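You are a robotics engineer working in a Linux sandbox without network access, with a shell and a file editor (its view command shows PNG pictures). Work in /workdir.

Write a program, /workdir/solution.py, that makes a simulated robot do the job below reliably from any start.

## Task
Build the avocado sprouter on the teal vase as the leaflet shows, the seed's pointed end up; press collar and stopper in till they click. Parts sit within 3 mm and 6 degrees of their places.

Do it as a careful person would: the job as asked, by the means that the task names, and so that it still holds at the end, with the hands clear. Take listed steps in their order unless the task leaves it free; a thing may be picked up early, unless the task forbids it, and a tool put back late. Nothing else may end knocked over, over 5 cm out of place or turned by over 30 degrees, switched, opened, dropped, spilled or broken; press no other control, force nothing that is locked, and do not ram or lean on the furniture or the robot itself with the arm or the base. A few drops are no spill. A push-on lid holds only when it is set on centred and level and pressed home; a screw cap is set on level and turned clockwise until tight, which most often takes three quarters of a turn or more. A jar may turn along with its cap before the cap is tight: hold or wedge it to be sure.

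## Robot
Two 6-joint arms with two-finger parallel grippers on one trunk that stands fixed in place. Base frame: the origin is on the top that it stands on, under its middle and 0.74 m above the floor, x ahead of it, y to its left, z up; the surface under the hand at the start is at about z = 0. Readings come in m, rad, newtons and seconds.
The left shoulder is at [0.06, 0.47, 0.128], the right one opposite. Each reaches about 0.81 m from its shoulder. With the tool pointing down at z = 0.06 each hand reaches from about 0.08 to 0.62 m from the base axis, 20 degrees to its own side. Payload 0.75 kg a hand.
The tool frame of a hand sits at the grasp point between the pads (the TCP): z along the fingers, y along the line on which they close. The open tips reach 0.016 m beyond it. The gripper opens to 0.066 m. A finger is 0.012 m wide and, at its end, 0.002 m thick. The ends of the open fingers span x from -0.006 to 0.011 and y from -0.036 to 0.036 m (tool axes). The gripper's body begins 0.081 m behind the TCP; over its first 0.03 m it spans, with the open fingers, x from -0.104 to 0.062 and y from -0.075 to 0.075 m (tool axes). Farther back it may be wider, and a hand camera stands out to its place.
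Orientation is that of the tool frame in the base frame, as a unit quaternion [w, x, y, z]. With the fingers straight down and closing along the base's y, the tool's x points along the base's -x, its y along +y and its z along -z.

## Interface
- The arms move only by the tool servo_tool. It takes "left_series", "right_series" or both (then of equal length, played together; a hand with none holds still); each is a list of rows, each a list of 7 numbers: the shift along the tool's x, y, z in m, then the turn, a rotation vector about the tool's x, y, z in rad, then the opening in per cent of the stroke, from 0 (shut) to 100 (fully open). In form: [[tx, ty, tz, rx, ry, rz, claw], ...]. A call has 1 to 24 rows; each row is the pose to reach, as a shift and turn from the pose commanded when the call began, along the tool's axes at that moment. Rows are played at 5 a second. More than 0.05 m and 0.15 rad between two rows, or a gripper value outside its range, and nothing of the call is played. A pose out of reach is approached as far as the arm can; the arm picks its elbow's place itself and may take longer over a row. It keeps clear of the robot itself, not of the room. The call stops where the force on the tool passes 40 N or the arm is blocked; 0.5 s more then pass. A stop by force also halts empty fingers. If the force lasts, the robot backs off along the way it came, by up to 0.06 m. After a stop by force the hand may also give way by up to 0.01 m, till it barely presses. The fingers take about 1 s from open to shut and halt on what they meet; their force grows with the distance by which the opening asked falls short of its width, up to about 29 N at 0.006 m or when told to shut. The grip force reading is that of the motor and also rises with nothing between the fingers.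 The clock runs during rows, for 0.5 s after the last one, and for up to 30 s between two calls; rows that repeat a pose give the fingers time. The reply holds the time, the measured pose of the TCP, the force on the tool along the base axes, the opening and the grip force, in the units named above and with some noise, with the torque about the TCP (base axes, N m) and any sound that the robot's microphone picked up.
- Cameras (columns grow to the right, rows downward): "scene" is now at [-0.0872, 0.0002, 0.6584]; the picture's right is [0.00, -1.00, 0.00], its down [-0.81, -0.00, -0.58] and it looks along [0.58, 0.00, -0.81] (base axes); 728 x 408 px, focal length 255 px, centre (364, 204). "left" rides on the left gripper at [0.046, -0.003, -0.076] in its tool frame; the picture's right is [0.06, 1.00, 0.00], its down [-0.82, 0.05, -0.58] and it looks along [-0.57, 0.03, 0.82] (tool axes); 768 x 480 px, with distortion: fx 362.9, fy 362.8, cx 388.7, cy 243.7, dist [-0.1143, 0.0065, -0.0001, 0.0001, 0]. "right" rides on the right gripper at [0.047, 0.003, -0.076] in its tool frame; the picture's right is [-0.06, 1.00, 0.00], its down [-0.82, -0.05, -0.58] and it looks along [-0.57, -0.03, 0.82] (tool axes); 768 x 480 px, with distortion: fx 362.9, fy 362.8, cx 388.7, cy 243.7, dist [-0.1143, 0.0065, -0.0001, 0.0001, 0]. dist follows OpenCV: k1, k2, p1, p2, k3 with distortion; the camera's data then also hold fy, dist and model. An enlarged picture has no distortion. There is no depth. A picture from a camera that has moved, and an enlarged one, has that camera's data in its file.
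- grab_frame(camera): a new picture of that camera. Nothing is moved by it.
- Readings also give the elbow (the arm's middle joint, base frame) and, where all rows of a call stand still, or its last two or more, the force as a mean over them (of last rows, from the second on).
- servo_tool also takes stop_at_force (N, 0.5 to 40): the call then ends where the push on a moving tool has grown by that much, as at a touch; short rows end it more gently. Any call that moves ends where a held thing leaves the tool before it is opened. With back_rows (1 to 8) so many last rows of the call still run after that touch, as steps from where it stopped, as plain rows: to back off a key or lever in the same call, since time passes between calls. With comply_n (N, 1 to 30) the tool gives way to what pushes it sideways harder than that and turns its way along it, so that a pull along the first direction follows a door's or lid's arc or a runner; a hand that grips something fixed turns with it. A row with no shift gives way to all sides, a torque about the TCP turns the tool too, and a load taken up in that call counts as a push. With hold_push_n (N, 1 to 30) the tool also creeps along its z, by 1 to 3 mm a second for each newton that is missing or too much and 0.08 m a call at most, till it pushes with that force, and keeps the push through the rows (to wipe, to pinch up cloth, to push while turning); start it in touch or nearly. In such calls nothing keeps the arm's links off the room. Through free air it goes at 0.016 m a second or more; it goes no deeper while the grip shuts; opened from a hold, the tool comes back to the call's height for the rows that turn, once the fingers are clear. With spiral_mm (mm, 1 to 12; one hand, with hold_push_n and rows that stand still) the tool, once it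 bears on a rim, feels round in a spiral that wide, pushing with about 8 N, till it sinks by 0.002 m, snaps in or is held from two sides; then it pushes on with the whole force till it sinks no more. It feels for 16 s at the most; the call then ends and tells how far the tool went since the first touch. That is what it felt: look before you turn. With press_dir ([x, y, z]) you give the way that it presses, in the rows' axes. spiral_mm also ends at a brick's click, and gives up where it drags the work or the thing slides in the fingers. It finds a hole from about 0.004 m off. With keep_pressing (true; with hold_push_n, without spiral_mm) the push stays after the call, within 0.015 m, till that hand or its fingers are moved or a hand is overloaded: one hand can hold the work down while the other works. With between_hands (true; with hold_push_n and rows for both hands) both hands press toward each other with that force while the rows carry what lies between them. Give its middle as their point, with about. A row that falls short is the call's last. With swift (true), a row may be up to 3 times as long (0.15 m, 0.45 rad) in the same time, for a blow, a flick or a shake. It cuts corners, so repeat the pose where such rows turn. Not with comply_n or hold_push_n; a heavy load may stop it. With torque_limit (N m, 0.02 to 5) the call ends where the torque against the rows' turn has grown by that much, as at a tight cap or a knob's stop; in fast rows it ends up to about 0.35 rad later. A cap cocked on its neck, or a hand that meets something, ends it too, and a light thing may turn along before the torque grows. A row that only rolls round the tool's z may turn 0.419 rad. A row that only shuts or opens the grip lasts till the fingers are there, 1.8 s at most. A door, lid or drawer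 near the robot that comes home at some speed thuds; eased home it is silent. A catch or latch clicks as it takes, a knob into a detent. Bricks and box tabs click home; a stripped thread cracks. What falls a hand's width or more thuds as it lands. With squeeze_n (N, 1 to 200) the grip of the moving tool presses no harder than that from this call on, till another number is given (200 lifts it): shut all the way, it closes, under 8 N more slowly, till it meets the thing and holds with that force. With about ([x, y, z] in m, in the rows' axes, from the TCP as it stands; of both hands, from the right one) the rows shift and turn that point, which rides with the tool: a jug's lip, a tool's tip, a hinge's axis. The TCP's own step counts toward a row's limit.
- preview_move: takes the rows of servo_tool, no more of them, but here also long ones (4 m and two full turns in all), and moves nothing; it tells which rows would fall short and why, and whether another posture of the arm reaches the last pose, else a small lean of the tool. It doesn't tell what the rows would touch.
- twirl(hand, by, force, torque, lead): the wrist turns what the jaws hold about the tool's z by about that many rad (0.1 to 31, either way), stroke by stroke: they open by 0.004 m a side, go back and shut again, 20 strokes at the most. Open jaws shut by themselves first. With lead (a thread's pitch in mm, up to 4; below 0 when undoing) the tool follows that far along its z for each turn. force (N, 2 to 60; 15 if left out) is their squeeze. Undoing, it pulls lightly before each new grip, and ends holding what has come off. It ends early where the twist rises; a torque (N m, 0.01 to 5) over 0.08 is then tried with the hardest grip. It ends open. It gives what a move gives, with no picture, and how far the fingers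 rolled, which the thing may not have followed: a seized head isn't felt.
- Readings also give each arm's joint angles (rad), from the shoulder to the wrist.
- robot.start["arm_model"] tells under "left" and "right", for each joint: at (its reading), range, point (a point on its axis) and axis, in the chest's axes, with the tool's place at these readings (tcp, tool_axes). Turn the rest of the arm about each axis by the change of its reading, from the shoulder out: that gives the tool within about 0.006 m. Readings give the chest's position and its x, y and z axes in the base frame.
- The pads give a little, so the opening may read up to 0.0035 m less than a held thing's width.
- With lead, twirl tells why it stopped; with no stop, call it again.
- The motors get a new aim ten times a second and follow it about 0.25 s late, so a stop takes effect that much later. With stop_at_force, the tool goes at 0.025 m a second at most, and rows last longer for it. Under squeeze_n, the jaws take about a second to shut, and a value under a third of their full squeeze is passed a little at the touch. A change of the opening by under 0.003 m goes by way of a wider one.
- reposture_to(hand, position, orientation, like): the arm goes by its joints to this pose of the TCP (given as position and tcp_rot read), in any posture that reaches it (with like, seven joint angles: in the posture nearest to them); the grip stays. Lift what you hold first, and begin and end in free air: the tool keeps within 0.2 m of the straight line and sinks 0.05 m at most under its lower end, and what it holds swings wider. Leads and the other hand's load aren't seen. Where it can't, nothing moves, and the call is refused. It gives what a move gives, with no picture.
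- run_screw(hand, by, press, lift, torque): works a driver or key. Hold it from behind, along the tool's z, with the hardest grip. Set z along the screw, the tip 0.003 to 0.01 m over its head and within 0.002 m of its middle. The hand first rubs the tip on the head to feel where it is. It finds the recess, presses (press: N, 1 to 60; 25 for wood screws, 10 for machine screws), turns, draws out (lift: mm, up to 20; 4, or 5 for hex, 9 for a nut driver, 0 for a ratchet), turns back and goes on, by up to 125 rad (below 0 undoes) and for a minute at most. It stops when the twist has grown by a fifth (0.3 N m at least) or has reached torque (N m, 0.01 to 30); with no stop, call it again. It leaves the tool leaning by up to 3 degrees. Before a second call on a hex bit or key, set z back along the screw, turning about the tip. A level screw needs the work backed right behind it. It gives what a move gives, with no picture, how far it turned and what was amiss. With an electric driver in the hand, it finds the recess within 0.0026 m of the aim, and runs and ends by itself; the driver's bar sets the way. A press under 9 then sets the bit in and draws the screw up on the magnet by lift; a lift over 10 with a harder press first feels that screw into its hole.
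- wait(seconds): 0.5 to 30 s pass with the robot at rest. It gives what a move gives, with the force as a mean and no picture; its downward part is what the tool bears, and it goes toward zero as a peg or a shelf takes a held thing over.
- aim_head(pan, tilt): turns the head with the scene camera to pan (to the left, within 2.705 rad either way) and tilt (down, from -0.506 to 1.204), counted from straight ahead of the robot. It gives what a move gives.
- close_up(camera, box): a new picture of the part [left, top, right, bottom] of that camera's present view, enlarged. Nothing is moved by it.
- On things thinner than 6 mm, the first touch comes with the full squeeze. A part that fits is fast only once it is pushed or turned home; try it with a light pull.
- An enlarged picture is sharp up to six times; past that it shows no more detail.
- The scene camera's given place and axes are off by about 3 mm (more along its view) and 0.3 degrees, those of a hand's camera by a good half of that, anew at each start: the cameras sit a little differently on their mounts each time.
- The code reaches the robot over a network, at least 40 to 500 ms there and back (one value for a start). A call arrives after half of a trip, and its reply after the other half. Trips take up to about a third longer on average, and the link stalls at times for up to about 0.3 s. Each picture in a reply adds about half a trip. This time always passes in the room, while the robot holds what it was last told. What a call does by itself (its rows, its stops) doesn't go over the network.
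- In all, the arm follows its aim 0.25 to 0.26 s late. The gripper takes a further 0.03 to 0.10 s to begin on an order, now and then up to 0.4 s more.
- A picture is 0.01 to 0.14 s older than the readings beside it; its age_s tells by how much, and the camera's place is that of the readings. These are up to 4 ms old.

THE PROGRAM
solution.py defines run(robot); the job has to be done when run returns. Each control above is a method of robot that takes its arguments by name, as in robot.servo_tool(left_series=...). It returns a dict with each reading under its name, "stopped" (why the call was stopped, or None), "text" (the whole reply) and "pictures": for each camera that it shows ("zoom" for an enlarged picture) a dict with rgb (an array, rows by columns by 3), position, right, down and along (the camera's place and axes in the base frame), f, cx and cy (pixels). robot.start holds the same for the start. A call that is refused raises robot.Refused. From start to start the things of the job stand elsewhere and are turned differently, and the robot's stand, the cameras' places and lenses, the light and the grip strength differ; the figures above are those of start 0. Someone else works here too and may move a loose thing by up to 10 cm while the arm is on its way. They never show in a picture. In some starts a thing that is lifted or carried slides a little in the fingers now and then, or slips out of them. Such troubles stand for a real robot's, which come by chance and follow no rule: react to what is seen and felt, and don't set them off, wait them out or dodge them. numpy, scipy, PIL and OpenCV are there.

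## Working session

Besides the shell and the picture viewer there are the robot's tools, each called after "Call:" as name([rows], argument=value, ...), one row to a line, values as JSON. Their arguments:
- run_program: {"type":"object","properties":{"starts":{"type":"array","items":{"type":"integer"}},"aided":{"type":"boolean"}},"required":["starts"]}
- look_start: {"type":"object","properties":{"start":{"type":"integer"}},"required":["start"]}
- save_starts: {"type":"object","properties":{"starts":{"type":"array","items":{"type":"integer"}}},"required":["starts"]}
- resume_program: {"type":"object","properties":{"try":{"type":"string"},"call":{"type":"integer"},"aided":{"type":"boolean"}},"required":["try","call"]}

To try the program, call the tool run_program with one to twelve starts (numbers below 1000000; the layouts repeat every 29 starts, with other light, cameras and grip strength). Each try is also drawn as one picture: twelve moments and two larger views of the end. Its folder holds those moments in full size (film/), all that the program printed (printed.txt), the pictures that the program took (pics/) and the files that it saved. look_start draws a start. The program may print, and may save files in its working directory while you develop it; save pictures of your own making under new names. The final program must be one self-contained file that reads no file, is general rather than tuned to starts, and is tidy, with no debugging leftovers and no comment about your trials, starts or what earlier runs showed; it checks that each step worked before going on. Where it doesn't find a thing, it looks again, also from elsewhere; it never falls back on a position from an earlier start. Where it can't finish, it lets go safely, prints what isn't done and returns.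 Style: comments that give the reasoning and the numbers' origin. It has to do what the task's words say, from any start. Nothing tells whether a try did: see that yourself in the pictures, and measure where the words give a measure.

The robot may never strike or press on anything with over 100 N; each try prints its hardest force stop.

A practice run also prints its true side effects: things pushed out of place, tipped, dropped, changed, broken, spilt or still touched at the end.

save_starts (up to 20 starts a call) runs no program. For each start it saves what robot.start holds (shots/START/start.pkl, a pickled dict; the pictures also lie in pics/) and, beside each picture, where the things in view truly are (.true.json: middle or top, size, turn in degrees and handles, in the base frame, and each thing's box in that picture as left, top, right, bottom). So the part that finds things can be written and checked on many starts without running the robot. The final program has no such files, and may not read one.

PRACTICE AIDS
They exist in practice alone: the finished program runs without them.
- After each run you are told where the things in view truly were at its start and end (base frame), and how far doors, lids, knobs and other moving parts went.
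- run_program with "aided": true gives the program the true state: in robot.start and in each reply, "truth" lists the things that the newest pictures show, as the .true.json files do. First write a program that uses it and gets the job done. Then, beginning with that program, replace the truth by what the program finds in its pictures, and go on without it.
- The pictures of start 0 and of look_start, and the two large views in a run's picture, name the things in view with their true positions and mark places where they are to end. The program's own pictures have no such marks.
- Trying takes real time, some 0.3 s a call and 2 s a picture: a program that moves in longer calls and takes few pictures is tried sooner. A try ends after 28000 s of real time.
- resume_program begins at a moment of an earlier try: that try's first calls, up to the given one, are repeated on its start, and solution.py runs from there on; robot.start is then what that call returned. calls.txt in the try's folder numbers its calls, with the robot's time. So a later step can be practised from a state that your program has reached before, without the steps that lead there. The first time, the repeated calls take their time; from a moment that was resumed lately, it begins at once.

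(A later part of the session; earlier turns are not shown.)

```bash
cd /workdir && cat src/50* src/60*
```

```text
# ------------------------------------------------------------------ calibration on the wood grain

MAP_LOW, MAP_COUNT = np.array([-0.1, -0.56]), (760, 1060)  # the table, in cells of 1 mm
SCENE_DOUBT = np.r_[[4 * MM] * 3, [0.3 * DEG] * 3]  # the scene camera's, from the data sheet


def tints(view):
    """Red over green and green over blue as logarithms, which shade leaves alone, and where
    the picture is bright enough to tell them."""
    colour = blur(view.rgb.astype(np.float32), 1.0) + 2
    return np.log(colour[..., :2] / colour[..., 1:]), (colour.max(2) > 42) & (view.open > 0)


def wood_tint(view, places):
    """The tint that this camera gives the table; colours are judged against it."""
    tint, bright = tints(view)
    values = sample(np.dstack([tint, bright]).astype(np.float32), view.project(places[None]))[0]
    values = values[values[:, 2] > 0.99, :2]
    return np.median(values, 0) if len(values) > 50 else None


def grain(view, wood, cells, step, pose=None):
    """The wood's grain as seen at the cells of a level grid, and where it is seen."""
    pixels = view.project(cells, pose)
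    seen = (sample(wood, pixels) > 0.99).astype(np.float32)

    def mean(image, width):
        return blur(image * seen, width / step) / np.maximum(blur(seen, width / step), 1e-3)

    # The grain's lines lie some 8 mm apart; shadows are broader and noise is finer.
    shade = sample(view.log.mean(2), pixels)
    lines = mean(shade, 1.2 * MM) - mean(shade, 5 * MM)
    return lines * seen / np.sqrt(mean(lines ** 2, 15 * MM) + 0.005 ** 2), seen


def bare_wood(view):
    tint, bright = tints(view)
    wood = bright & (np.abs(tint - view.wood) < [0.14, 0.3]).all(2)
    return cv2.erode(wood.astype(np.float32), np.ones((7, 7), np.uint8))


class Calibration:
    """The hands truly stand degrees off their readings. Matching the table's grain in hand
    pictures against the scene camera's map of it gives all cameras' and joints' errors."""

    def __init__(self, arms):
        self.arms = arms
        self.scene_errors = np.zeros(6)
        self.records = []
        self.wood = {}  # by camera
        self.eye = self.lines = self.seen = self.bare = None

    def chart(self, plan, bare):
        """Make the map, from a picture that has not been corrected yet."""
        self.eye = plan.p
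        self.lines, self.seen = grain(plan, bare_wood(plan) * bare, plan.cells, MM)
        self.bare = plan.cells[::8, ::8][self.seen[::8, ::8] > 0]

    def correct(self, view):
        """Give a picture of the scene camera its calibrated pose."""
        view.p, view.R = view.p + self.scene_errors[:3], turn(self.scene_errors[3:]) @ view.R
        view.wood = self.wood.get("scene")
        return view

    def _true_places(self, places, errors):
        """Where places on the map truly lie."""
        errors = errors[..., None, :]
        return on_plane(self.eye + errors[..., :3], apply(turn(errors[..., 3:]), places - self.eye))

    def drift(self, place):
        """How far the table's true place lies from this place on the map."""
        place = place[None] * [1, 1, 0]
        return (self._true_places(place, self.scene_errors) - place)[0]

    @staticmethod
    def _patch(pose, step):
        """A grid on the table below a hand camera."""
        p, R = pose
        half = min(0.24, 1.4 * p[2])
        low = np.round((p[:2] + R[:2, 2] * p[2] - half) / (2 * MM)) * 2 * MM
        return level_grid(low, [int(2 * half / step)] * 2, step)

    def _search(self, view, wood, pivot):
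        """The likeliest poses of a camera that may be 8 degrees and 24 mm off about its TCP."""
        step, play, pad = 2 * MM, 12, 300
        cells = self._patch((view.p, view.R), step)
        lines, _ = grain(view, wood, cells, step)
        size = len(cells)
        row, column = np.round((cells[0, 0, :2] - MAP_LOW) / step).astype(int) + pad - play
        area = np.pad(self.lines[::2, ::2], pad)[row:, column:][:size + 2 * play, :size + 2 * play]
        corners = np.array([[0, 0], [1, 0], [0, 1], [1, 1]]) * (size - 1)
        rays = cells[corners[:, 1], corners[:, 0]] - view.p
        angles = np.arange(-8, 9, 2) * DEG
        found = []
        for vector in np.stack(np.meshgrid(angles, angles, angles), -1).reshape(-1, 3):
            if length(vector) > 10.5 * DEG:
                continue
            R = turn(vector)
            p = pivot + R @ (view.p - pivot)
            moved = (on_plane(p, rays @ R.T) - cells[0, 0])[:, 1::-1] / step
            warp = cv2.getPerspectiveTransform(np.float32(corners), np.float32(moved))
            match = cv2.matchTemplate(area, cv2.warpPerspective(lines, warp, (size, size)),
                                      cv2.TM_CCORR)
            _, best, _, (dy, dx) = cv2.minMaxLoc(match)
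            found.append((best, (p + np.array([dx - play, dy - play, 0]) * step, R @ view.R)))
        return [pose for _, pose in sorted(found, key=lambda item: -item[0])[:4]]

    def _align(self, view, wood, pose):
        """Slide the picture onto the map. Gives how alike they then are and, for each tile of
        the table, a ray of the camera, its place on the map and how firmly the grain fixes it."""
        p, R = pose
        for soften in (2.5, 1.2, 0.6):
            cells = self._patch((p, R), MM)
            lines, seen = grain(view, wood, cells, MM, (p, R))
            mine, theirs = (np.dstack([image, *np.gradient(image, MM)])
                            for image in (blur(lines, soften), blur(self.lines, soften)))
            theirs = np.dstack([theirs, self.seen])
            use = cv2.erode(seen, np.ones((5, 5), np.uint8))[::3, ::3] > 0
            if use.sum() < 600:
                return 0.0, None
            mine, rays = mine[::3, ::3][use], (cells[::3, ::3][use] - p) @ R
            for _ in range(8):
                way = rays @ R.T
                places = on_plane(p, way)
                there = sample(theirs, (places[None, :, 1::-1] - MAP_LOW[::-1]) / MM)[0]
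                miss = mine[:, 0] - there[:, 0]
                weight = (there[:, 3] > 0.99) / (1 + (miss / 0.7) ** 2)
                rows = []
                for slope in (mine[:, 1:3], there[:, 1:3]):
                    slope = np.c_[slope, -(slope * way[:, :2]).sum(1) / way[:, 2]]
                    rows.append(np.c_[slope, np.cross(places - p, slope)])
                # Slopes that the two pictures do not share are noise. Left in, they would
                # brake the slide along the grain, where the true slopes are slight.
                shared, odd = (rows[0] + rows[1]) / 2, (rows[0] - rows[1]) / 2
                firm, noise = (shared.T * weight) @ shared, (odd.T * weight) @ odd
                most = np.abs(np.linalg.eigvals(np.linalg.solve(firm + np.eye(6), noise))).max()
                step = np.linalg.solve(firm - noise * 0.85 / max(most, 0.85) + np.eye(6),
                                       shared.T @ (weight * miss))
                p, R = p + step[:3], turn(step[3:]) @ R
                if p[2] < 0.02 or length(p - pose[0]) > 0.06:
                    return 0.0, None
        if np.count_nonzero(weight) < 600:
            return 0.0, None
        tiles = np.unique(np.floor(places[:, :2] / (len(cells) * MM / 8)), axis=0,
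                          return_inverse=True)[1].ravel()
        ties = []
        for tile in np.flatnonzero(np.bincount(tiles, weight > 0) > 40):
            at = (tiles == tile) & (weight > 0)
            if np.corrcoef(mine[at, 0], there[at, 0])[0, 1] < 0.7:
                continue
            firm = (mine[at, 1:3].T * weight[at]) @ there[at, 1:3]
            values, ways = np.linalg.eigh((firm + firm.T) / 2)
            values = np.maximum(values, 0.01 * abs(values[1]))
            pull = (mine[at, 1:3] + there[at, 1:3]).T @ (weight * miss)[at] / 2
            place = places[at].mean(0)
            doubt = np.sqrt(4 / values + (0.15 * MM) ** 2)
            ties.append(((place - p) @ R, place + np.r_[ways @ (pull @ ways / values), 0],
                         (ways / doubt).T))
        if len(ties) < 6:
            return 0.0, None
        alike = np.corrcoef(mine[weight > 0, 0], there[weight > 0, 0])[0, 1]
        return alike, [np.array(column) for column in zip(*ties)]

    def learn(self, arm, view):
        """Add a hand picture to the calibration; tells whether its grain was recognised."""
        if self.wood.get(arm.side) is None:
            self.wood[arm.side] = wood_tint(view, self.bare)
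        view.wood = self.wood[arm.side]
        if view.wood is None:
            return False
        wood = bare_wood(view)
        below = on_plane(view.p, unit(view.R[:, 2] - UP))
        alike, ties = self._align(view, wood, (view.p - self.drift(below), view.R))
        if alike < 0.7:  # a true match gives about 0.9, a false one under 0.5
            for pose in self._search(view, wood, arm.pose[0]):
                alike, ties = max((alike, ties), self._align(view, wood, pose),
                                  key=lambda item: item[0])
                if alike > 0.8:
                    break
        print("learn", arm.side, round(alike, 2), len(ties[0]) if ties else 0, end=" ")  # DEBUG
        if alike < 0.65:
            print()  # DEBUG
            return False
        rays, places, firm = ties
        # The joint model leaves about 0.3 mm and 0.05 degrees of each pose unexplained.
        nudges = np.diag([0.3 * MM] * 3 + [0.05 * DEG] * 3)[:, None]
        way = rays @ view.R.T
        loose = apply(firm, (on_plane(view.p + nudges[..., :3], apply(turn(nudges[..., 3:]), way))
                             - on_plane(view.p, way))[..., :2]).reshape(6, -1)
        values, ways = np.linalg.eigh(np.eye(loose.shape[1]) + loose.T @ loose)
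        self.records.append((self.arms.index(arm), view.read, rays, places, firm,
                             ways / np.sqrt(values) @ ways.T))
        self._solve()
        p0, R0 = view.p, view.R  # DEBUG
        view.p, view.R = arm.camera(view.read)
        print("moved", np.round((view.p - p0) / MM, 1), np.round(turn_vector(view.R @ R0.T) / DEG, 2), "rms", self.rms)  # DEBUG
        return True

    def _misses(self, errors):
        """For each row of errors, the weighted gaps between all rays and their places."""
        misses = []
        for index, read, rays, places, firm, whiten in self.records:
            own = errors[:, 6:].reshape(len(errors), len(self.arms), -1)[:, index]
            p, R = self.arms[index].camera(read, own)
            gap = on_plane(p[:, None], rays @ np.swapaxes(R, 1, 2)) \
                - self._true_places(places, errors[:, :6])
            misses.append(apply(firm, gap[..., :2]).reshape(len(errors), -1) @ whiten)
        return np.concatenate(misses, 1)

    def _solve(self):
        doubt = np.r_[SCENE_DOUBT, np.tile(ARM_DOUBT, len(self.arms))]
        state = np.concatenate([self.scene_errors] + [arm.errors for arm in self.arms]) / doubt
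        probes = np.r_[np.zeros((1, len(state))), np.eye(len(state)) * 1e-3]
        for _ in range(8):
            misses = self._misses((state + probes) * doubt)
            slopes = (misses[1:] - misses[0]) / 1e-3
            weighted = slopes / np.sqrt(1 + misses[0] ** 2)
            step = np.linalg.solve(weighted @ slopes.T + np.eye(len(state)),
                                   -weighted @ misses[0] - state)
            state += step
            if np.abs(step).max() < 0.005:
                break
        self.rms = round(float(np.std(misses[0])), 2)  # DEBUG
        self.scene_errors, *own = np.split(state * doubt, [6, 6 + len(ARM_DOUBT)])
        for arm, errors in zip(self.arms, own):
            arm.errors = errors


# ------------------------------------------------------------------ keeping clear

TRAY_HALF = np.array([90, 120]) * MM
TRAY_FLOOR, TRAY_RIM, TRAY_WALL = 5 * MM, 14.5 * MM, 8 * MM
LEAFLET_WIDTH, LEAFLET_DEPTH, LEAFLET_TOP, LEAFLET_SLOPE = 0.42, 0.2, 0.265, 60 * DEG
WALL_AHEAD, WALL_RIGHT = 0.61, -0.625  # the table stands in a corner of the room
POLE_FOOT, ARM_FOOT = 0.055, 0.11
POLE = np.array([[0, 0, 0], [-0.13, 0, 0.65]])  # the mast that carries the head
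# Balls (x, y, z, radius in mm) round the gripper's rail, its camera, the bracket opposite
# and its motor, in the tool frame; read off pictures of the hand.
GRIPPER = np.array(
    [(x, y, -92, 17) for x in (-20, -2, 16) for y in range(-62, 63, 25)]
    + [(51, 0, -84, 14), (-80, 0, -122, 33), (-45, 0, -135, 18)]
    + [(0, 0, z, 36) for z in (-130, -165, -200)]) * MM


def box_gap(local, half):
    """Signed distance to a box about the origin, in any number of dimensions."""
    beyond = np.abs(local) - half
    return length(np.maximum(beyond, 0)) + np.minimum(beyond.max(-1), 0)


def drum_gap(points, foot, axis, radius, height):
    along = (points - foot) @ axis
    out = length(points - foot - along[..., None] * axis)
    return box_gap(np.stack([out, along - height / 2], -1), [radius, height / 2])


def rod_gap(points, start, end, radius):
    share = np.clip((points - start) @ (end - start) / length(end - start) ** 2, 0, 1)
    return length(points - start - share[..., None] * (end - start)) - radius


def finger_balls(opening):
    """Points along the edges of both fingers, closest at the tips, and their carriages."""
    shares = np.array([0, 0.08, 0.17, 0.3, 0.45, 0.62, 0.8, 1])[:, None, None]
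    points = (FINGER[:4] + shares * (FINGER[4:8] - FINGER[:4])).reshape(-1, 3)
    balls = np.r_[np.c_[points, np.zeros(len(points))],
                  np.array([(-10, 10, -65, 17), (15, 10, -65, 17)]) * MM] + [0, opening / 2, 0, 0]
    return np.r_[balls, balls * [1, -1, 1, 1]]


def body_balls(body):
    """Points round a body's foot, waist and top."""
    ring = heading(np.arange(8) * np.pi / 4) @ swing(UP, body.axis).T * body.shape.radius
    points = np.concatenate([ring + body.at(share * body.shape.height) for share in (0, 0.5, 1)])
    return np.c_[points, np.zeros(len(points))]


class Room:
    """What is known to stand on the table, and how near an arm comes to it."""

    def __init__(self, arms):
        self.arms = arms
        self.bodies = {}  # by shape; a held part is its arm's load instead
        self.built = []  # the parts that are on the vase
        self.tray = None  # its middle and its axes
        self.leaflet = None  # the middle of its front edge and its axes

    def enter(self, body):
        """Note where a part is or, for a pile, all of its members."""
        if isinstance(body.shape, Pile):
            for shape, member in body.shape.members.items():
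                self.bodies[shape] = Body(shape, body.at(member.p[2]))
        else:
            self.bodies[body.shape] = body

    def beyond_tray(self, points):
        if self.tray is None:
            return 1 + 0 * points[..., 2]
        return box_gap(((points - self.tray[0]) @ self.tray[1])[..., :2], TRAY_HALF)

    def floor(self, points):
        """The height of what a part at these points stands on."""
        return TRAY_FLOOR * (self.beyond_tray(points) < 0)

    def gaps(self, points, skip=()):
        """Distance from points to the nearest thing other than the table and the arms' links."""
        gaps = [WALL_AHEAD - points[..., 0], points[..., 1] - WALL_RIGHT,
                drum_gap(points, POLE[0], UP, POLE_FOOT, 0.035), rod_gap(points, *POLE, 0.035)]
        for arm in self.arms:
            foot = arm.shoulder * [1, 1, 0]
            gaps += [drum_gap(points, foot, UP, ARM_FOOT, 0.012), drum_gap(points, foot, UP, 0.075, 0.15)]
        for shape, body in self.bodies.items():
            if shape not in skip:
                gaps += [drum_gap(points, body.at(low), body.axis, radius, high - low)
                         for radius, low, high in shape.drums]
        across_rim = np.stack([self.beyond_tray(points) + TRAY_WALL / 2, points[..., 2]], -1)
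        gaps.append(box_gap(across_rim, [TRAY_WALL / 2, TRAY_RIM]))
        if self.leaflet is not None:
            local = (points - self.leaflet[0]) @ self.leaflet[1]
            gaps.append(np.maximum(
                local @ [-np.sin(LEAFLET_SLOPE), 0, np.cos(LEAFLET_SLOPE)],
                box_gap(local - [LEAFLET_DEPTH / 2, 0, 0],
                        [LEAFLET_DEPTH / 2, LEAFLET_WIDTH / 2, LEAFLET_TOP])))
        return np.min(gaps, 0)

    @staticmethod
    def _balls(arm, q, in_hand):
        joints, _, tool = arm.frames(q)
        hand = joints[..., 3:, :] + in_hand[:, :3] @ np.swapaxes(tool, -1, -2)
        shares = np.linspace(0.2, 1, 6)[:, None]
        links = [joints[..., i:i + 1, :] * (1 - shares) + joints[..., i + 1:i + 2, :] * shares
                 for i in (0, 1)]
        # The upper arm's lower half stands over its own foot and can meet nothing.
        # Its top is crooked, and the crook stands out behind the elbow.
        crook = arm.shoulder + (about_z(q[..., :1]) @ about_y(q[..., 1:2]))[..., 2] * arm.links[0]
        points = np.concatenate([hand, links[0][..., 3:, :], links[1], crook], -2)
        return points, np.r_[in_hand[:, 3], [0.045] * 9, 0.055]

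    def ball_gaps(self, arm, q, opening, load=None, skip=()):
        """For each row of true joints, the gaps all over arm, hand and load."""
        # The fingers are placed to a millimetre; the rest is given 6 mm more.
        in_hand = [finger_balls(opening), GRIPPER + [0, 0, 0, 6 * MM]]
        if load is not None:
            in_hand.append(body_balls(load))
        points, radii = self._balls(arm, q, np.concatenate(in_hand))
        gaps = np.minimum(self.gaps(points, skip), points[..., 2] - self.floor(points))
        for other in self.arms:
            if other is not arm:
                joints = other.frames(other.joints)[0]
                for start, end, radius in zip(joints, joints[1:], (0.05, 0.05, 0.11)):
                    gaps = np.minimum(gaps, rod_gap(points, start, end, radius))
        return gaps - radii

    def clearance(self, arm, q, opening, load=None, skip=()):
        """The least of those gaps; -1 where a joint is out of range."""
        return np.where(arm.leeway(q) > 0, self.ball_gaps(arm, q, opening, load, skip).min(-1), -1)

    def shaft(self, arm, q, rise):
        """Joints for going straight up from q, as far as the arm reaches."""
        p, R = arm.forward(q)
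        path = arm.inverse(p + np.outer(np.linspace(0, rise, 2 + int(rise / 0.01)), UP), R)
        return path[:max(1, np.cumprod(arm.leeway(path) > 0).sum())]

    def route(self, arm, goal, skip=()):
        """The shortest clear path found to the true joints goal: straight up, across by the
        joints, if need be by way of a drawn-in posture, and straight down."""
        start, paths = arm.joints, []
        rises = (0, 0.03, 0.07, 0.12, 0.18, 0.25)
        ups, downs = ([self.shaft(arm, q, rise) for rise in rises] for q in (start, goal))

        def clear(path):
            return self.clearance(arm, between(path, 0.03), max(arm.opening, arm.width),
                                  arm.load, skip)

        # Close to a thing, a shaft only has to come no closer than its foot is.
        ups, downs = ([path for path in shafts if len(path) == 1 or
                       clear(path).min() > min(clear(path[:1])[0] - MM, 5 * MM)]
                      for shafts in (ups, downs))
        for up in ups:
            for down in downs:
                a, b = up[-1], down[-1]
                high = [np.r_[q[0], -0.45, 1.55, 0, 1.7, (a[5] + b[5]) / 2] for q in (a, b)]
                lifted = (a + b) / 2 + [0, -0.25, 0, 0, 0, 0]
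                for vias in ([], [lifted], [np.mean(high, 0)], high):
                    paths.append((up, np.array([a, *vias, b]), down[::-1]))
        paths.sort(key=lambda path: length(np.diff(np.concatenate(path)[:, :3], axis=0)).sum())
        # At speed the soft joints cut corners by up to 2 cm.
        for margin, speed in ((25 * MM, 0.15), (12 * MM, 0.06)):
            for path in paths:
                gaps = clear(path[1])
                run = np.r_[0, np.cumsum(length(np.diff(arm.forward(between(path[1], 0.03))[0], axis=0)))]
                allowed = np.minimum(margin, np.minimum(gaps[0] + 0.3 * run, gaps[-1] + 0.3 * (run[-1] - run)) - MM)
                if (gaps > allowed).all() and gaps[-1] > 0:
                    return np.concatenate(path), speed
        raise Setback(f"no clear way for the {arm.side} arm")
```

```bash
cd /workdir && cat src/70* src/80*
```

```text
# ------------------------------------------------------------------ finding things from above

# Lowest and highest tint of each thing against the wood's. Cork has the wood's own tint.
TINTS = {VASE: [(-9, -1.0), (-0.52, 0.2)], CRADLE: [(-0.2, 0.42), (0.2, 9)],
         SEED: [(0.11, -0.2), (0.42, 0.6)], DOME: [(-0.5, -0.45), (-0.18, -0.04)],
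         STOPPER: [(0.46, -0.7), (9, 0.5)], "paper": [(-0.42, -0.75), (-0.12, -0.22)]}


def tinted(view, thing):
    tint, bright = tints(view)
    low, high = TINTS[thing]
    mask = np.uint8(bright & ((tint - view.wood > low) & (tint - view.wood < high)).all(2))
    # Where two colours meet, a seam of two or three pixels has the tints in between.
    return cv2.morphologyEx(mask, cv2.MORPH_OPEN, disc(2)) > 0


def stitch(views):
    """Pictures from one eye as a single one that looks straight down, a pixel to the
    millimetre of table. In it every level circle or rectangle keeps its form."""
    cells, total, weight = level_grid(MAP_LOW, MAP_COUNT, MM), 0, 0
    for view in views:
        pixels = view.project(cells)
        inside = cv2.distanceTransform(np.uint8(view.open), cv2.DIST_L1, 3)
        share = sample(inside, pixels)[..., None] ** 2
        total, weight = total + share * sample(np.float32(view.rgb), pixels), weight + share
    eye = views[0].p
    row, column = (eye[:2] - MAP_LOW) / MM + 0.5
    plan = View({"rgb": total / np.maximum(weight, 1e-6), "position": eye, "right": [0, 1, 0],
                 "down": [1, 0, 0], "along": -UP, "f": eye[2] / MM, "cx": column, "cy": row})
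    plan.open *= weight[..., 0] > 1
    plan.cells = cells
    return plan


def off_robot(plan, arms):
    """The part of the plan that the mast and the parked arms leave free."""
    x, y = plan.cells[..., 0], plan.cells[..., 1]
    free = (plan.open > 0) & (x > -0.062) & (np.hypot(np.maximum(x, 0), y) > POLE_FOOT + 4 * MM)
    for arm in arms:
        inward = np.maximum((arm.shoulder[1] - y) * np.sign(arm.shoulder[1]), 0)
        free &= np.hypot(np.maximum(x - arm.shoulder[0], 0), inward) > ARM_FOOT + 5 * MM
    return free


def find_leaflet(plan, free):
    """The front edge of the largest sheet of paper, and the pixels that the sheet covers."""
    count, labels, stats, _ = cv2.connectedComponentsWithStats(
        np.uint8(grown(tinted(plan, "paper") & free, 4)))
    best = 1 + np.argmax(stats[1:, cv2.CC_STAT_AREA]) if count > 1 else 0
    if not best or stats[best, cv2.CC_STAT_AREA] < 12000:  # twice the dome's, which is as pale
        return None, np.zeros_like(free)
    # Only what lies in long runs counts, so a dome in front of the sheet is not taken for it.
    points = plan.cells[::2, ::2][labels[::2, ::2] == best]
    best = (0, 0, 0)
    for angle in np.arange(-30, 30, 0.5) * DEG:
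        counts = np.bincount(np.int32(points @ heading(angle) / (4 * MM)) + 100, minlength=9)
        jumps = counts[2:] - counts[:-2]
        best = max(best, (jumps.max(), angle, (np.argmax(jumps) - 98.5) * 4 * MM))
    R = about_z(best[1])
    local = points @ R - [best[2], 0, 0]
    ends = np.percentile(local[(local[:, 0] > 0) & (local[:, 0] < 0.02), 1], [1, 99])
    front = R @ [best[2] - 3 * MM, ends.mean(), 0]
    run = LEAFLET_TOP / np.tan(LEAFLET_SLOPE)
    corners = [(x, side * LEAFLET_WIDTH / 2, z) for x, z in ((0, 0), (run, LEAFLET_TOP))
               for side in (-1.04, 1.04)]
    return (front, R), grown(plan.covered(front + corners @ R.T), 6)


def find_tray(plan, free):
    """The rectangle of the tray's size that has the most edge along all four of its sides."""
    shade = cv2.resize(plan.log.mean(2), None, fx=0.5, fy=0.5, interpolation=cv2.INTER_AREA)
    slopes = np.dstack(np.gradient(shade)) * free[::2, ::2, None]
    size, (tall, wide) = shade.shape[::-1], np.int32((TRAY_HALF - 2 * MM) / (2 * MM))
    best = (0.02, None)  # bare wood gives about half of this
    for angle in np.arange(-90, 90, 2.0):
        warp = cv2.getRotationMatrix2D((size[0] / 2, size[1] / 2), angle, 1)
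        warp[1, 2] += (size[0] - size[1]) / 2
        turned = cv2.warpAffine(slopes, warp, (size[0],) * 2)[..., ::-1] @ np.float32(warp[:, :2].T)
        edges = np.minimum(np.abs(turned), 0.08)
        upright, level = cv2.blur(edges[..., 0], (3, 2 * tall)), cv2.blur(edges[..., 1], (2 * wide, 3))
        sides = [np.roll(upright, wide, 1), np.roll(upright, -wide, 1),
                 np.roll(level, tall, 0), np.roll(level, -tall, 0)]
        _, score, _, at = cv2.minMaxLoc(np.abs(np.prod(sides, 0)) ** 0.25)
        if score > best[0]:
            column, row = cv2.invertAffineTransform(warp) @ [*at, 1]
            middle = np.r_[MAP_LOW + (2 * np.array([row, column]) + 0.5) * MM, 0]
            best = (score, (middle, about_z(-angle * DEG)))
    print("tray", round(best[0], 3))  # DEBUG
    return best[1]


def resting(shape, view, pixel, room, axis=UP):
    """The part at rest with this axis and with its middle at this pixel."""
    height = shape.height / 2 if abs(axis[2]) > 0.5 else shape.radius
    middle = on_plane(view.p, view.rays(pixel), height)
    middle = on_plane(view.p, view.rays(pixel), height + room.floor(middle))
    return Body(shape, middle - axis * shape.height / 2, axis)


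def spots(plan, shape, free):
    """The pixels where the part's middle may be, the likeliest first."""
    if shape in TINTS:
        evidence = np.float32(tinted(plan, shape) & free)
    else:
        # The collar is what has edges much sharper than the grain and is nothing else.
        slope = length(np.dstack(np.gradient(blur(plan.log.mean(2), 0.8))))
        evidence = np.float32(np.clip((slope - 0.02) / 0.03, 0, 1) * free)
    width = (int(1.6 * shape.radius / MM) | 1,) * 2
    for _ in range(3):
        _, share, _, pixel = cv2.minMaxLoc(cv2.blur(cv2.blur(evidence, width), width))
        print("  spot", shape.name, round(share, 2))  # DEBUG
        if share < 0.05:
            return
        yield pixel
        cv2.circle(evidence, pixel, width[0], 0, -1)


# ------------------------------------------------------------------ looking round

# Joints with the hand high over the arm's own side of the table, out of the head's view.
PARKED = np.array([0, -0.45, 1.55, 0, 1.7, 0])
# Reach, height, yaw off the arm's line and pitch for calibration: they set each joint well
# apart and keep the camera looking steeply down at the grain.
CALIBRATION_POSES = ((0.26, 0.14, 0, -25), (0.34, 0.19, -60, -20), (0.44, 0.12, 55, -10),
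                     (0.52, 0.10, 0, 12))
RESTING_AXES = [UP, -UP, *heading(np.arange(12) * np.pi / 6)]


class Scout:
    """Keeps the room's picture of the table up to date."""

    def __init__(self, robot):
        self.robot = robot
        self.arms = [Arm(robot, "left"), Arm(robot, "right")]
        self.room = Room(self.arms)
        self.calibration = Calibration(self.arms)
        self.overview = None

    def go(self, arm, goal, skip=()):
        arm.bend()
        arm.follow(*self.room.route(arm, goal, skip))

    def zoom(self, points):
        """The head's enlarged picture of these points."""
        pixels = self.overview.project(np.array(points))
        low = np.clip(pixels.min(0), 0, self.overview.size - 20)
        high = np.clip(pixels.max(0), low + 20, self.overview.size)
        reply = self.robot.close_up(camera="scene", box=[int(v) for v in (*low, *high)])
        return self.calibration.correct(View(reply["pictures"]["zoom"]))

    def zoom_on(self, body):
        margin = self.overview.R @ [0.045, 0.045, 0]
        return self.zoom(np.r_[body.surface() - margin, body.surface() + margin])

    def recognise(self, shape, middle, views, reach):
        """How a loose part lies near this point: the way of resting that fits the views best."""
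        others = [body for body in self.room.bodies.values() if body.shape is not shape
                  and length(body.middle - middle) < 0.25]
        pixel = views[0].project(middle)
        guesses = [resting(shape, views[0], pixel, self.room, axis)
                   for axis in (RESTING_AXES if shape in PARTS else [UP])]
        guesses = slide(guesses, views[0], reach, others)
        guesses[2:] = sorted(guesses[2:], key=lambda body: -body.score)[:3]
        found = []
        for guess in guesses:
            standing = abs(guess.axis[2]) > 0.5
            lean = [2, 2, 0] if standing else [4, 4, 10]
            found.append(fit(guess, views, np.array([2, 2, 0.7]) * MM, np.array(lean) * DEG,
                             others=others))
        print("   ", shape.name, [round(b.score, 2) for b in found])  # DEBUG
        return max(found, key=lambda body: body.score + 0.05 * (body.axis[2] > 0.5))

    def survey(self):
        """Find the leaflet, the tray, the vase and the loose parts; gives the plan and its
        bare table."""
        room = self.room
        plan = stitch([self.zoom([[x, y, 0] for x in xs for y in ys])
                       for xs in ((-0.09, 0.22), (0.2, 0.7)) for ys in ((-0.5, -0.04), (-0.06, 0.4))])
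        # Between the two arms' feet most of what the head sees is table.
        middle = level_grid([0.05, -0.3], (30, 65), 10 * MM).reshape(-1, 3)
        plan.wood = self.calibration.wood["scene"] = wood_tint(plan, middle)
        free = off_robot(plan, self.arms)
        room.leaflet, sheet = find_leaflet(plan, free)
        free &= ~sheet & (plan.cells[..., 0] < WALL_AHEAD)
        room.tray = find_tray(plan, free)
        beyond_tray = room.beyond_tray(plan.cells)
        room.bodies = {}
        for shape in (VASE, CRADLE, STOPPER, SEED, DOME, COLLAR):
            area = free & (np.abs(beyond_tray + 2 * MM) > 10 * MM) if shape is COLLAR else free
            for pixel in spots(plan, shape, area) if shape not in room.built else ():
                guess = resting(Pile(room.built) if shape is VASE else shape, plan, pixel, room)
                body = self.recognise(guess.shape, guess.middle, [self.zoom_on(guess)], 25 * MM)
                if body.score > 0.45:
                    room.enter(body)
                    free &= ~grown(plan.covered(body.surface()), 6)
                    break
        return plan, free & (beyond_tray > 15 * MM)

    def calibrate(self, arm):
        """Show the hand's camera the grain from several postures."""
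        sighted, learnt = arm.sight_fingers(), 0
        view, bare = arm.look(), self.calibration.bare
        bearings = np.sign(arm.shoulder[1]) * np.arange(-85, 11, 5) * DEG
        for reach, height, yaw, pitch in CALIBRATION_POSES:
            postures = arm.inverse(arm.shoulder * [1, 1, 0] + heading(bearings) * reach + height * UP,
                                   hand_axes(bearings + yaw * DEG, pitch * DEG))
            postures = postures[self.room.clearance(arm, postures, STROKE) > 0.04]
            wood = []
            for view.p, view.R in zip(*arm.camera(arm.read_joints(postures))):
                wood.append(np.sum(view.shows(bare) & (length(bare - view.p) < 1.4 * view.p[2])))
            if wood:
                # The first bearings lead over the middle of the table, where the work is.
                self.go(arm, postures[np.argmax(np.array(wood) >= 0.7 * max(wood))])
                sighted = sighted or arm.sight_fingers()
                learnt += self.calibration.learn(arm, arm.look())
        self.go(arm, PARKED)
        return learnt >= 2

    def begin(self):
        for arm in self.arms:
            arm.bend()
            arm.follow([arm.joints + [0, -0.3, 0, 0, 0, 0], PARKED])
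        self.robot.aim_head(pan=0.0, tilt=1.1)
        self.overview = View(self.robot.grab_frame(camera="scene")["pictures"]["scene"])
        self.calibration.chart(*self.survey())
        for arm in self.arms:
            self.calibrate(arm)
        room = self.room
        for place in [body.p for body in room.bodies.values()] + \
                [thing[0] for thing in (room.tray, room.leaflet) if thing]:
            place += self.calibration.drift(place)
```

```bash
cd /workdir && cat src/85* src/90* dev/tail.py dev/lib.py
```

```text
# ------------------------------------------------------------------ choosing grips

PAD = np.array([3.8, 0, 12]) * MM  # where the pads bear, in the tool frame
YAWS = np.arange(24) * np.pi / 12
PITCHES = np.arange(-50, 56, 7.5) * DEG
BEST_PITCH = 10 * DEG  # the camera sees down on the work, and a little under the held part

Move = namedtuple("Move", "cost arm R target")


def jaws_for(shape):
    return min(STROKE, 2 * shape.radius + 16 * MM)


def held(shape, axis):
    """The part between the pads, with this axis in the tool frame."""
    height = TIP_HEIGHTS[shape] + ((PAD - FINGER[:2]) @ axis).max()
    return Body(shape, PAD - axis * height, axis)


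def grip_place(body, R):
    """Where the TCP goes to take the body with the tool's axes R."""
    return body.p - R @ held(body.shape, R.T @ body.axis).p


def standoff(shape):
    """How far back along the fingers the hand is clear of a part."""
    return max(35 * MM, shape.height - TIP_HEIGHTS[shape] + 12 * MM)


def lift_over(room, target):
    """How high over its target a part's foot is clear of all that it goes into or over."""
    tops = [body.at(body.shape.height)[2] for body in room.bodies.values()
            if body.shape is not target.shape and length((body.p - target.p)[:2]) < 15 * MM]
    return max(tops, default=target.p[2]) - target.p[2]


def strain(room, arm, p, R, shape, away):
    """What each hand pose costs, together with the pose that lies away from it."""
    cost = 0
    for place in (p, p + away):
        q = arm.inverse(place, R)
        gaps, leeway = room.ball_gaps(arm, q, jaws_for(shape), skip=[shape]), arm.leeway(q)
        crowding = (np.maximum(1 - gaps / (15 * MM), 0) ** 2).sum(-1)
        cost = cost + np.where((gaps.min(-1) > MM) & (leeway > 0.05),
                               0.1 * crowding + 0.05 / np.maximum(leeway, 0.05)
                               + 0.2 * q[..., 3] ** 2 + 0.04 * q[..., 5] ** 2, np.inf)
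    return cost


def best_setting(room, arm, load, target):
    """Cost and tool axes of the best way to set a held part at the target."""
    R = hand_axes(0.0, 0.0)
    R = swing(R @ load.axis, target.axis if target.axis[2] > 0.5
              else unit(R @ load.axis * [1, 1, 0])) @ R
    pitch = np.arctan2(R[0, 2], -R[2, 2])
    R = about_z(YAWS) @ R
    costs = strain(room, arm, target.middle - R @ load.middle, R, load.shape,
                   UP * (lift_over(room, target) + 20 * MM))
    return costs.min() + 2 * (pitch - BEST_PITCH) ** 2, R[np.argmin(costs)]


def grips(room, arm, body):
    """Cost and tool axes of the best grip for each way that the part can sit in the hand."""
    bearing = np.arctan2(body.axis[1], body.axis[0])
    # The fingers close across the part's axis, which on a lying part fixes the yaw.
    choices = [YAWS] if abs(body.axis[2]) > 0.7 else np.array([[bearing], [bearing + np.pi]])
    for yaws in choices:
        for pitch in PITCHES:
            R = hand_axes(yaws, pitch)
            places = np.array([grip_place(body, axes) for axes in R])
            costs = strain(room, arm, places, R, body.shape, -R[..., 2] * standoff(body.shape))
            if np.isfinite(costs.min()):
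                yield costs.min(), R[np.argmin(costs)]


def free_spots(room, body):
    """A few clear places on the table that both hands reach, the roomiest first."""
    spots = level_grid([0.1, -0.2], (16, 18), 0.02).reshape(-1, 3)
    spots = spots[room.beyond_tray(spots) > body.shape.radius + 15 * MM]
    # The gripper is some 4 cm wider at the height of the vase than a part is at its foot.
    space = np.minimum(room.gaps(spots + 0.02 * UP, [body.shape]),
                       room.gaps(spots + 0.1 * UP, [body.shape]) - 0.04)
    reach = np.max([length((spots - arm.shoulder)[:, :2]) for arm in room.arms], 0)
    worth = np.where(space > body.shape.radius + 8 * MM, np.minimum(space, 0.08) - 0.5 * reach, -9)
    for _ in range(4):
        if worth.max() > -9:
            spot = spots[np.argmax(worth)]
            worth[length(spots - spot) < 0.07] = -9
            yield spot


def plan_move(room, body, seat):
    """The best next move of a loose part: to its seat or, where no grip serves for that, to a
    spot on the table from which one does, righting the part on the way."""
    shape, moves = body.shape, [Move(np.inf, None, None, None)]

    def weigh(options, target, extra):
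        return [Move(cost + extra + best_setting(room, arm, load, target)[0], arm, R, target)
                for cost, arm, R, load in options]

    def options_for(part):
        return [(cost, arm, R, held(shape, R.T @ part.axis))
                for arm in room.arms for cost, R in grips(room, arm, part)]

    def best(choices):
        return min(choices + moves[:1], key=lambda move: move.cost)

    options = options_for(body)
    moves += weigh(options, seat, 0)
    print("  direct", round(best(moves).cost, 2))  # DEBUG
    if best(moves).cost > 4.5:  # two easy moves cost about that much together
        for spot in free_spots(room, body):
            stand = Body(shape, spot)
            moves += weigh(options, stand, best(weigh(options_for(stand), seat, 0)).cost)
            if body.axis[2] < -0.7:
                # No grip gives half a turn, so a part on its head is first laid on its side.
                side = Body(shape, spot + [-shape.height / 2, 0, shape.radius], [1, 0, 0])
                moves += weigh(options, side, 10)
    move = best(moves)
    if not np.isfinite(move.cost):
        raise Setback(f"no grip for the {shape.name} where it lies")
    return move


# ------------------------------------------------------------------ the job

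class Job:
    def __init__(self, robot):
        self.scout = Scout(robot)
        self.room, self.arms = self.scout.room, self.scout.arms

    def seat(self, shape):
        support, height = SEATS[shape]
        support = self.room.bodies[support]
        return Body(shape, support.at(height), support.axis)

    def pick(self, arm, body, R):
        shape, scout = body.shape, self.scout
        back = -R[:, 2] * standoff(shape)
        scout.go(arm, arm.inverse(grip_place(body, R) + back, R))
        scout.calibration.learn(arm, arm.look())
        view = arm.look_at(body)
        found = scout.recognise(shape, body.middle, [view], 12 * MM)
        show(view, [found], "standoff")  # DEBUG
        if found.score < 0.45:
            raise Setback(f"the {shape.name} is no longer where it was")
        body = self.room.bodies[shape] = found
        p = grip_place(body, R)
        arm.opening = jaws_for(shape)
        arm.glide(p + 0.6 * back, R)
        arm.settle(p + 0.6 * back, R, 1.5 * MM)
        arm.glide(p, R, 0.025)
        print("  arrive", np.round((arm.pose[0] - p) / MM, 1))  # DEBUG
        arm.settle(p, R)
        arm.grip(0.0)
        print("  width", arm.width, arm.reply[arm.side + "_gripper_force"])  # DEBUG
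        if not -5 * MM < arm.width - 2 * shape.radius < 2 * MM:
            raise Setback(f"the fingers did not close on the {shape.name}")
        arm.load = self.room.bodies.pop(shape).within(*arm.pose)
        arm.glide(arm.pose[0] + 20 * MM * UP, R)
        self.sight_load(arm, arm.look_at(arm.load.carried(*arm.pose)))

    def sight_load(self, arm, view):
        """Measure how the held part now sits in the fingers."""
        p, R = arm.pose
        shape = arm.load.shape
        if arm.width < 2 * shape.radius - 8 * MM:
            arm.load = None
            raise Setback(f"the {shape.name} slipped out of the fingers")
        # It can slide along the pads and swing about the line between them.
        body = fit(arm.load.carried(p, R), [view], R * [2 * MM, 0.7 * MM, 2 * MM],
                   R * [2 * DEG, 6 * DEG, 2 * DEG])
        show(view, [body], "load")  # DEBUG
        load = body.within(p, R)
        print("  load", np.round((load.middle - arm.load.middle) / MM, 1), np.round(np.cross(arm.load.axis, load.axis) / DEG, 1), round(body.score, 2), truth(arm, body))  # DEBUG
        arm.load = load

    def sight_seat(self, shape, views, reach):
        """Find the pile, and then within its play the part that this one goes on."""
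        room, support = self.room, SEATS[shape][0]
        pile, = slide([Body(Pile(room.built), room.bodies[VASE].p * [1, 1, 0])], views[0], reach)
        pile = fit(pile, views, np.array([2, 2, 1]) * MM, 0.15 * DEG, 1.5 * MM)
        show(views[-1], [pile], "seat")  # DEBUG
        if pile.score < 0.4:
            raise Setback("the vase is no longer where it was")
        room.enter(pile)
        others = [room.bodies[member] for member in pile.shape.members if member is not support]
        found = fit(room.bodies[support], views, np.array([0.6, 0.6, 0.2]) * MM, 0.15 * DEG, MM, others)
        print("  seat", support.name, np.round(pile.p / MM, 1), round(pile.score, 2), np.round((found.p - room.bodies[support].p) / MM, 1), round(found.score, 2), truth(None, found))  # DEBUG
        room.enter(found)

    def aim_for(self, arm, target, R):
        """The hand's pose, near the axes R, that brings the held part to the target."""
        R = swing(R @ arm.load.axis, target.axis) @ R
        return target.p - R @ arm.load.p, R

    def look_past_load(self, arm, target):
        body = arm.load.carried(*arm.pose)
        view = arm.look_at(body, Body(COLLAR, target.p))
        self.sight_load(arm, view)
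        if not body.shape.glass:
            view.open[grown(view.covered(arm.load.carried(*arm.pose).surface()), 2)] = 0
        return view

    def put(self, arm, target, on_stack):
        shape = target.shape
        cost, R = best_setting(self.room, arm, arm.load, target)
        p, R = self.aim_for(arm, target, R)
        rise = lift_over(self.room, target)
        # The hand first stands a little beyond the seat, so that the camera sees past the part.
        hover = p + UP * (rise + 15 * MM)
        aside = np.clip(0.024 - (target.p + UP * rise - hover) @ R[:, 0], 0, 0.035) * on_stack
        for share in (1, 0.5, 0):
            q = arm.inverse(hover - R[:, 0] * [1, 1, 0] * aside * share, R)
            if self.room.clearance(arm, q, arm.width, arm.load) > 8 * MM:
                break
        self.scout.go(arm, q)
        views = [self.look_past_load(arm, target)]
        depth = 0.0
        if on_stack:
            self.sight_seat(shape, views, 12 * MM)
            target = self.seat(shape)
            depth = SEATS[shape][0].height - SEATS[shape][1]
            p, R = self.aim_for(arm, target, R)
            arm.glide(p + UP * (rise + 8 * MM), R)
            arm.settle(p + UP * (rise + 8 * MM), R, 1.5 * MM)
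        p, R = self.aim_for(arm, target, R)
        arm.glide(p + UP * (depth + 4 * MM), R, 0.025)
        views.append(self.look_past_load(arm, target))
        if on_stack:
            self.sight_seat(shape, views, 2 * MM)
            target = self.seat(shape)
        p, R = self.aim_for(arm, target, R)
        arm.settle(p + UP * (depth + 2 * MM), R, 0.6 * MM)
        short = self.lower(arm, p, R, on_stack and shape in CLICKING)
        arm.play([arm.read] * 3)
        body = arm.load.carried(*arm.pose)
        arm.grip(jaws_for(shape))
        arm.load = None
        arm.glide(arm.pose[0] - R[:, 2] * standoff(shape), R, 0.03)
        view = arm.look_at(body)
        others = [b for b in self.room.bodies.values() if length((b.p - body.p)[:2]) < 0.02]
        body = self.room.bodies[shape] = fit(target, [view], 2 * MM, 3 * DEG, others=others)
        show(view, [body], "set")  # DEBUG
        print("  set", np.round((body.p - target.p) / MM, 1), np.round(body.axis[:2] / DEG, 1), round(body.score, 2), truth(arm, body))  # DEBUG
        self.room.bodies[shape] = Body(shape, np.r_[body.middle[:2], target.p[2]])
        arm.opening = STROKE

    def lower(self, arm, p, R, click):
        """Down to p in small steps; gives how far above it the hand came to rest."""
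        stalled = 0
        while stalled < (10 if click else 2):
            before = arm.pose[0][2]
            arm.nudge(np.r_[p[:2], before - 2.5 * MM], R, 0.8)
            print("   lower", np.round((arm.pose[0] - p) / MM, 1), arm.force, np.round((arm.forward(arm.aim)[0] - arm.forward(arm.read)[0]) / MM, 1))  # DEBUG
            stalled = stalled + 1 if before - arm.pose[0][2] < 0.6 * MM else 0
            if "snap" in arm.reply.get("heard", "") or arm.pose[0][2] < p[2] - 3 * MM:
                break
        return arm.pose[0][2] - p[2]

    def build(self):
        self.scout.begin()
        setbacks = 0
        while len(self.room.built) < len(PARTS) and setbacks < 3:
            shape = PARTS[len(self.room.built)]
            try:
                seat, body = self.seat(shape), self.room.bodies[shape]
                move = plan_move(self.room, body, seat)
                print(shape.name, move.arm.side, round(move.cost, 2), "pitch", round(np.arcsin(move.R[2, 0]) / -DEG), np.round(move.target.p, 3), "call", CALLS[0])  # DEBUG
                self.pick(move.arm, body, move.R)
                self.put(move.arm, move.target, move.target is seat)
                if move.target is seat:
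                    self.room.built.append(shape)
                self.scout.go(move.arm, PARKED)
            except Setback as setback:
                print("Setback:", setback)
                setbacks += 1
                for arm in self.arms:
                    self.scout.go(arm, PARKED)
                self.scout.survey()


def run(robot):
    robot = Spy(robot)  # DEBUG
    Job(robot).build()


CALLS=[0]; TRUTH={}
TN={'vase':'sprouting vase','collar':'cork collar','cradle':'seed cradle','seed':'avocado seed','dome':'glass dome','stopper':'vent stopper'}
np.set_printoptions(suppress=True,linewidth=200)
class Spy:
    def __init__(self,r): self.r=r; self.start=r.start; self.Refused=r.Refused
    def __getattr__(self,n):
        def f(**k):
            CALLS[0]+=1; out=getattr(self.r,n)(**k); TRUTH.clear()
            for t in out.get('truth',[]) or []: TRUTH[t['name']]=t
            return out
        return f
def truth(arm,b):
    t=TRUTH.get(TN[b.shape.name])
    return '' if t is None else f"| true {t['centre']} tilt {t['tilt']} mine {np.round(b.middle/MM,1)} {angle_between(b.axis,UP)/DEG:.1f}"
def show(v,bodies,tag):
    im=(255*(v.rgb[...,::-1]/255.)**.7).astype(np.uint8).copy()
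    im[cv2.Canny(np.uint8(v.open*255),50,100)>0]=(255,0,255)
    for b in bodies:
        for u in v.project(b.edges(v)[0]): cv2.circle(im,tuple(int(x) for x in u*16),18,(0,255,0),-1,cv2.LINE_AA,4)
    cv2.imwrite(f'dbg_{CALLS[0]:03d}_{tag}.jpg',im)
import pickle,glob,sys,time,json,os
for f in sorted(glob.glob('/workdir/src/*.py')): exec(compile(open(f).read(),f,'exec'))
sys.path.insert(0,'/workdir'); from mont import mont
np.set_printoptions(precision=2,suppress=True,linewidth=200)
def loadpic(f):
    d=json.load(open(f[:-4]+'.json')); d['rgb']=cv2.imread(f)[...,::-1].copy(); return d
def mkview(d):
    v=View.__new__(View); v.__dict__.update(d); v.open=v.open.astype(np.float32); v.log=np.log(v.rgb.astype(np.float32)+12); return v
def draw(v,bodies,crop=None,size=420,gam=0.8):
    im=(255*(v.rgb[...,::-1]/255.)**gam).astype(np.uint8)
    if crop is None: c=v.size/2; k=1; W,H=v.size
    else: c=v.project(crop[0]); k=size/2/(crop[1]*v.scale(crop[0])); W=H=size
    M=np.array([[k,0,W/2-k*c[0]],[0,k,H/2-k*c[1]]]); im=cv2.warpAffine(im,M,(int(W),int(H)),flags=cv2.INTER_CUBIC)
    op=cv2.warpAffine(v.open,M,(int(W),int(H)))>.5; im[cv2.Canny(op.astype(np.uint8)*255,50,100)>0]=(255,0,255)
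    for b in bodies:
        P,_=b.edges(v,[o for o in bodies if o is not b])
        for u in v.project(P)@M[:,:2].T+M[:,2]: cv2.circle(im,tuple(np.int32(u*16)),12,(0,255,0),-1,cv2.LINE_AA,4)
    return im
NAMES={'sprouting vase':VASE,'cork collar':COLLAR,'seed cradle':CRADLE,'avocado seed':SEED,'glass dome':DOME,'vent stopper':STOPPER}
def layout(d):
    s=int(d.rstrip('/').split('start')[-1]) if isinstance(d,str) else d
    return {t['name']:t for f in glob.glob(f'/workdir/shots/{s%29}/pics/*.true.json') for t in json.load(open(f))['things']}
```

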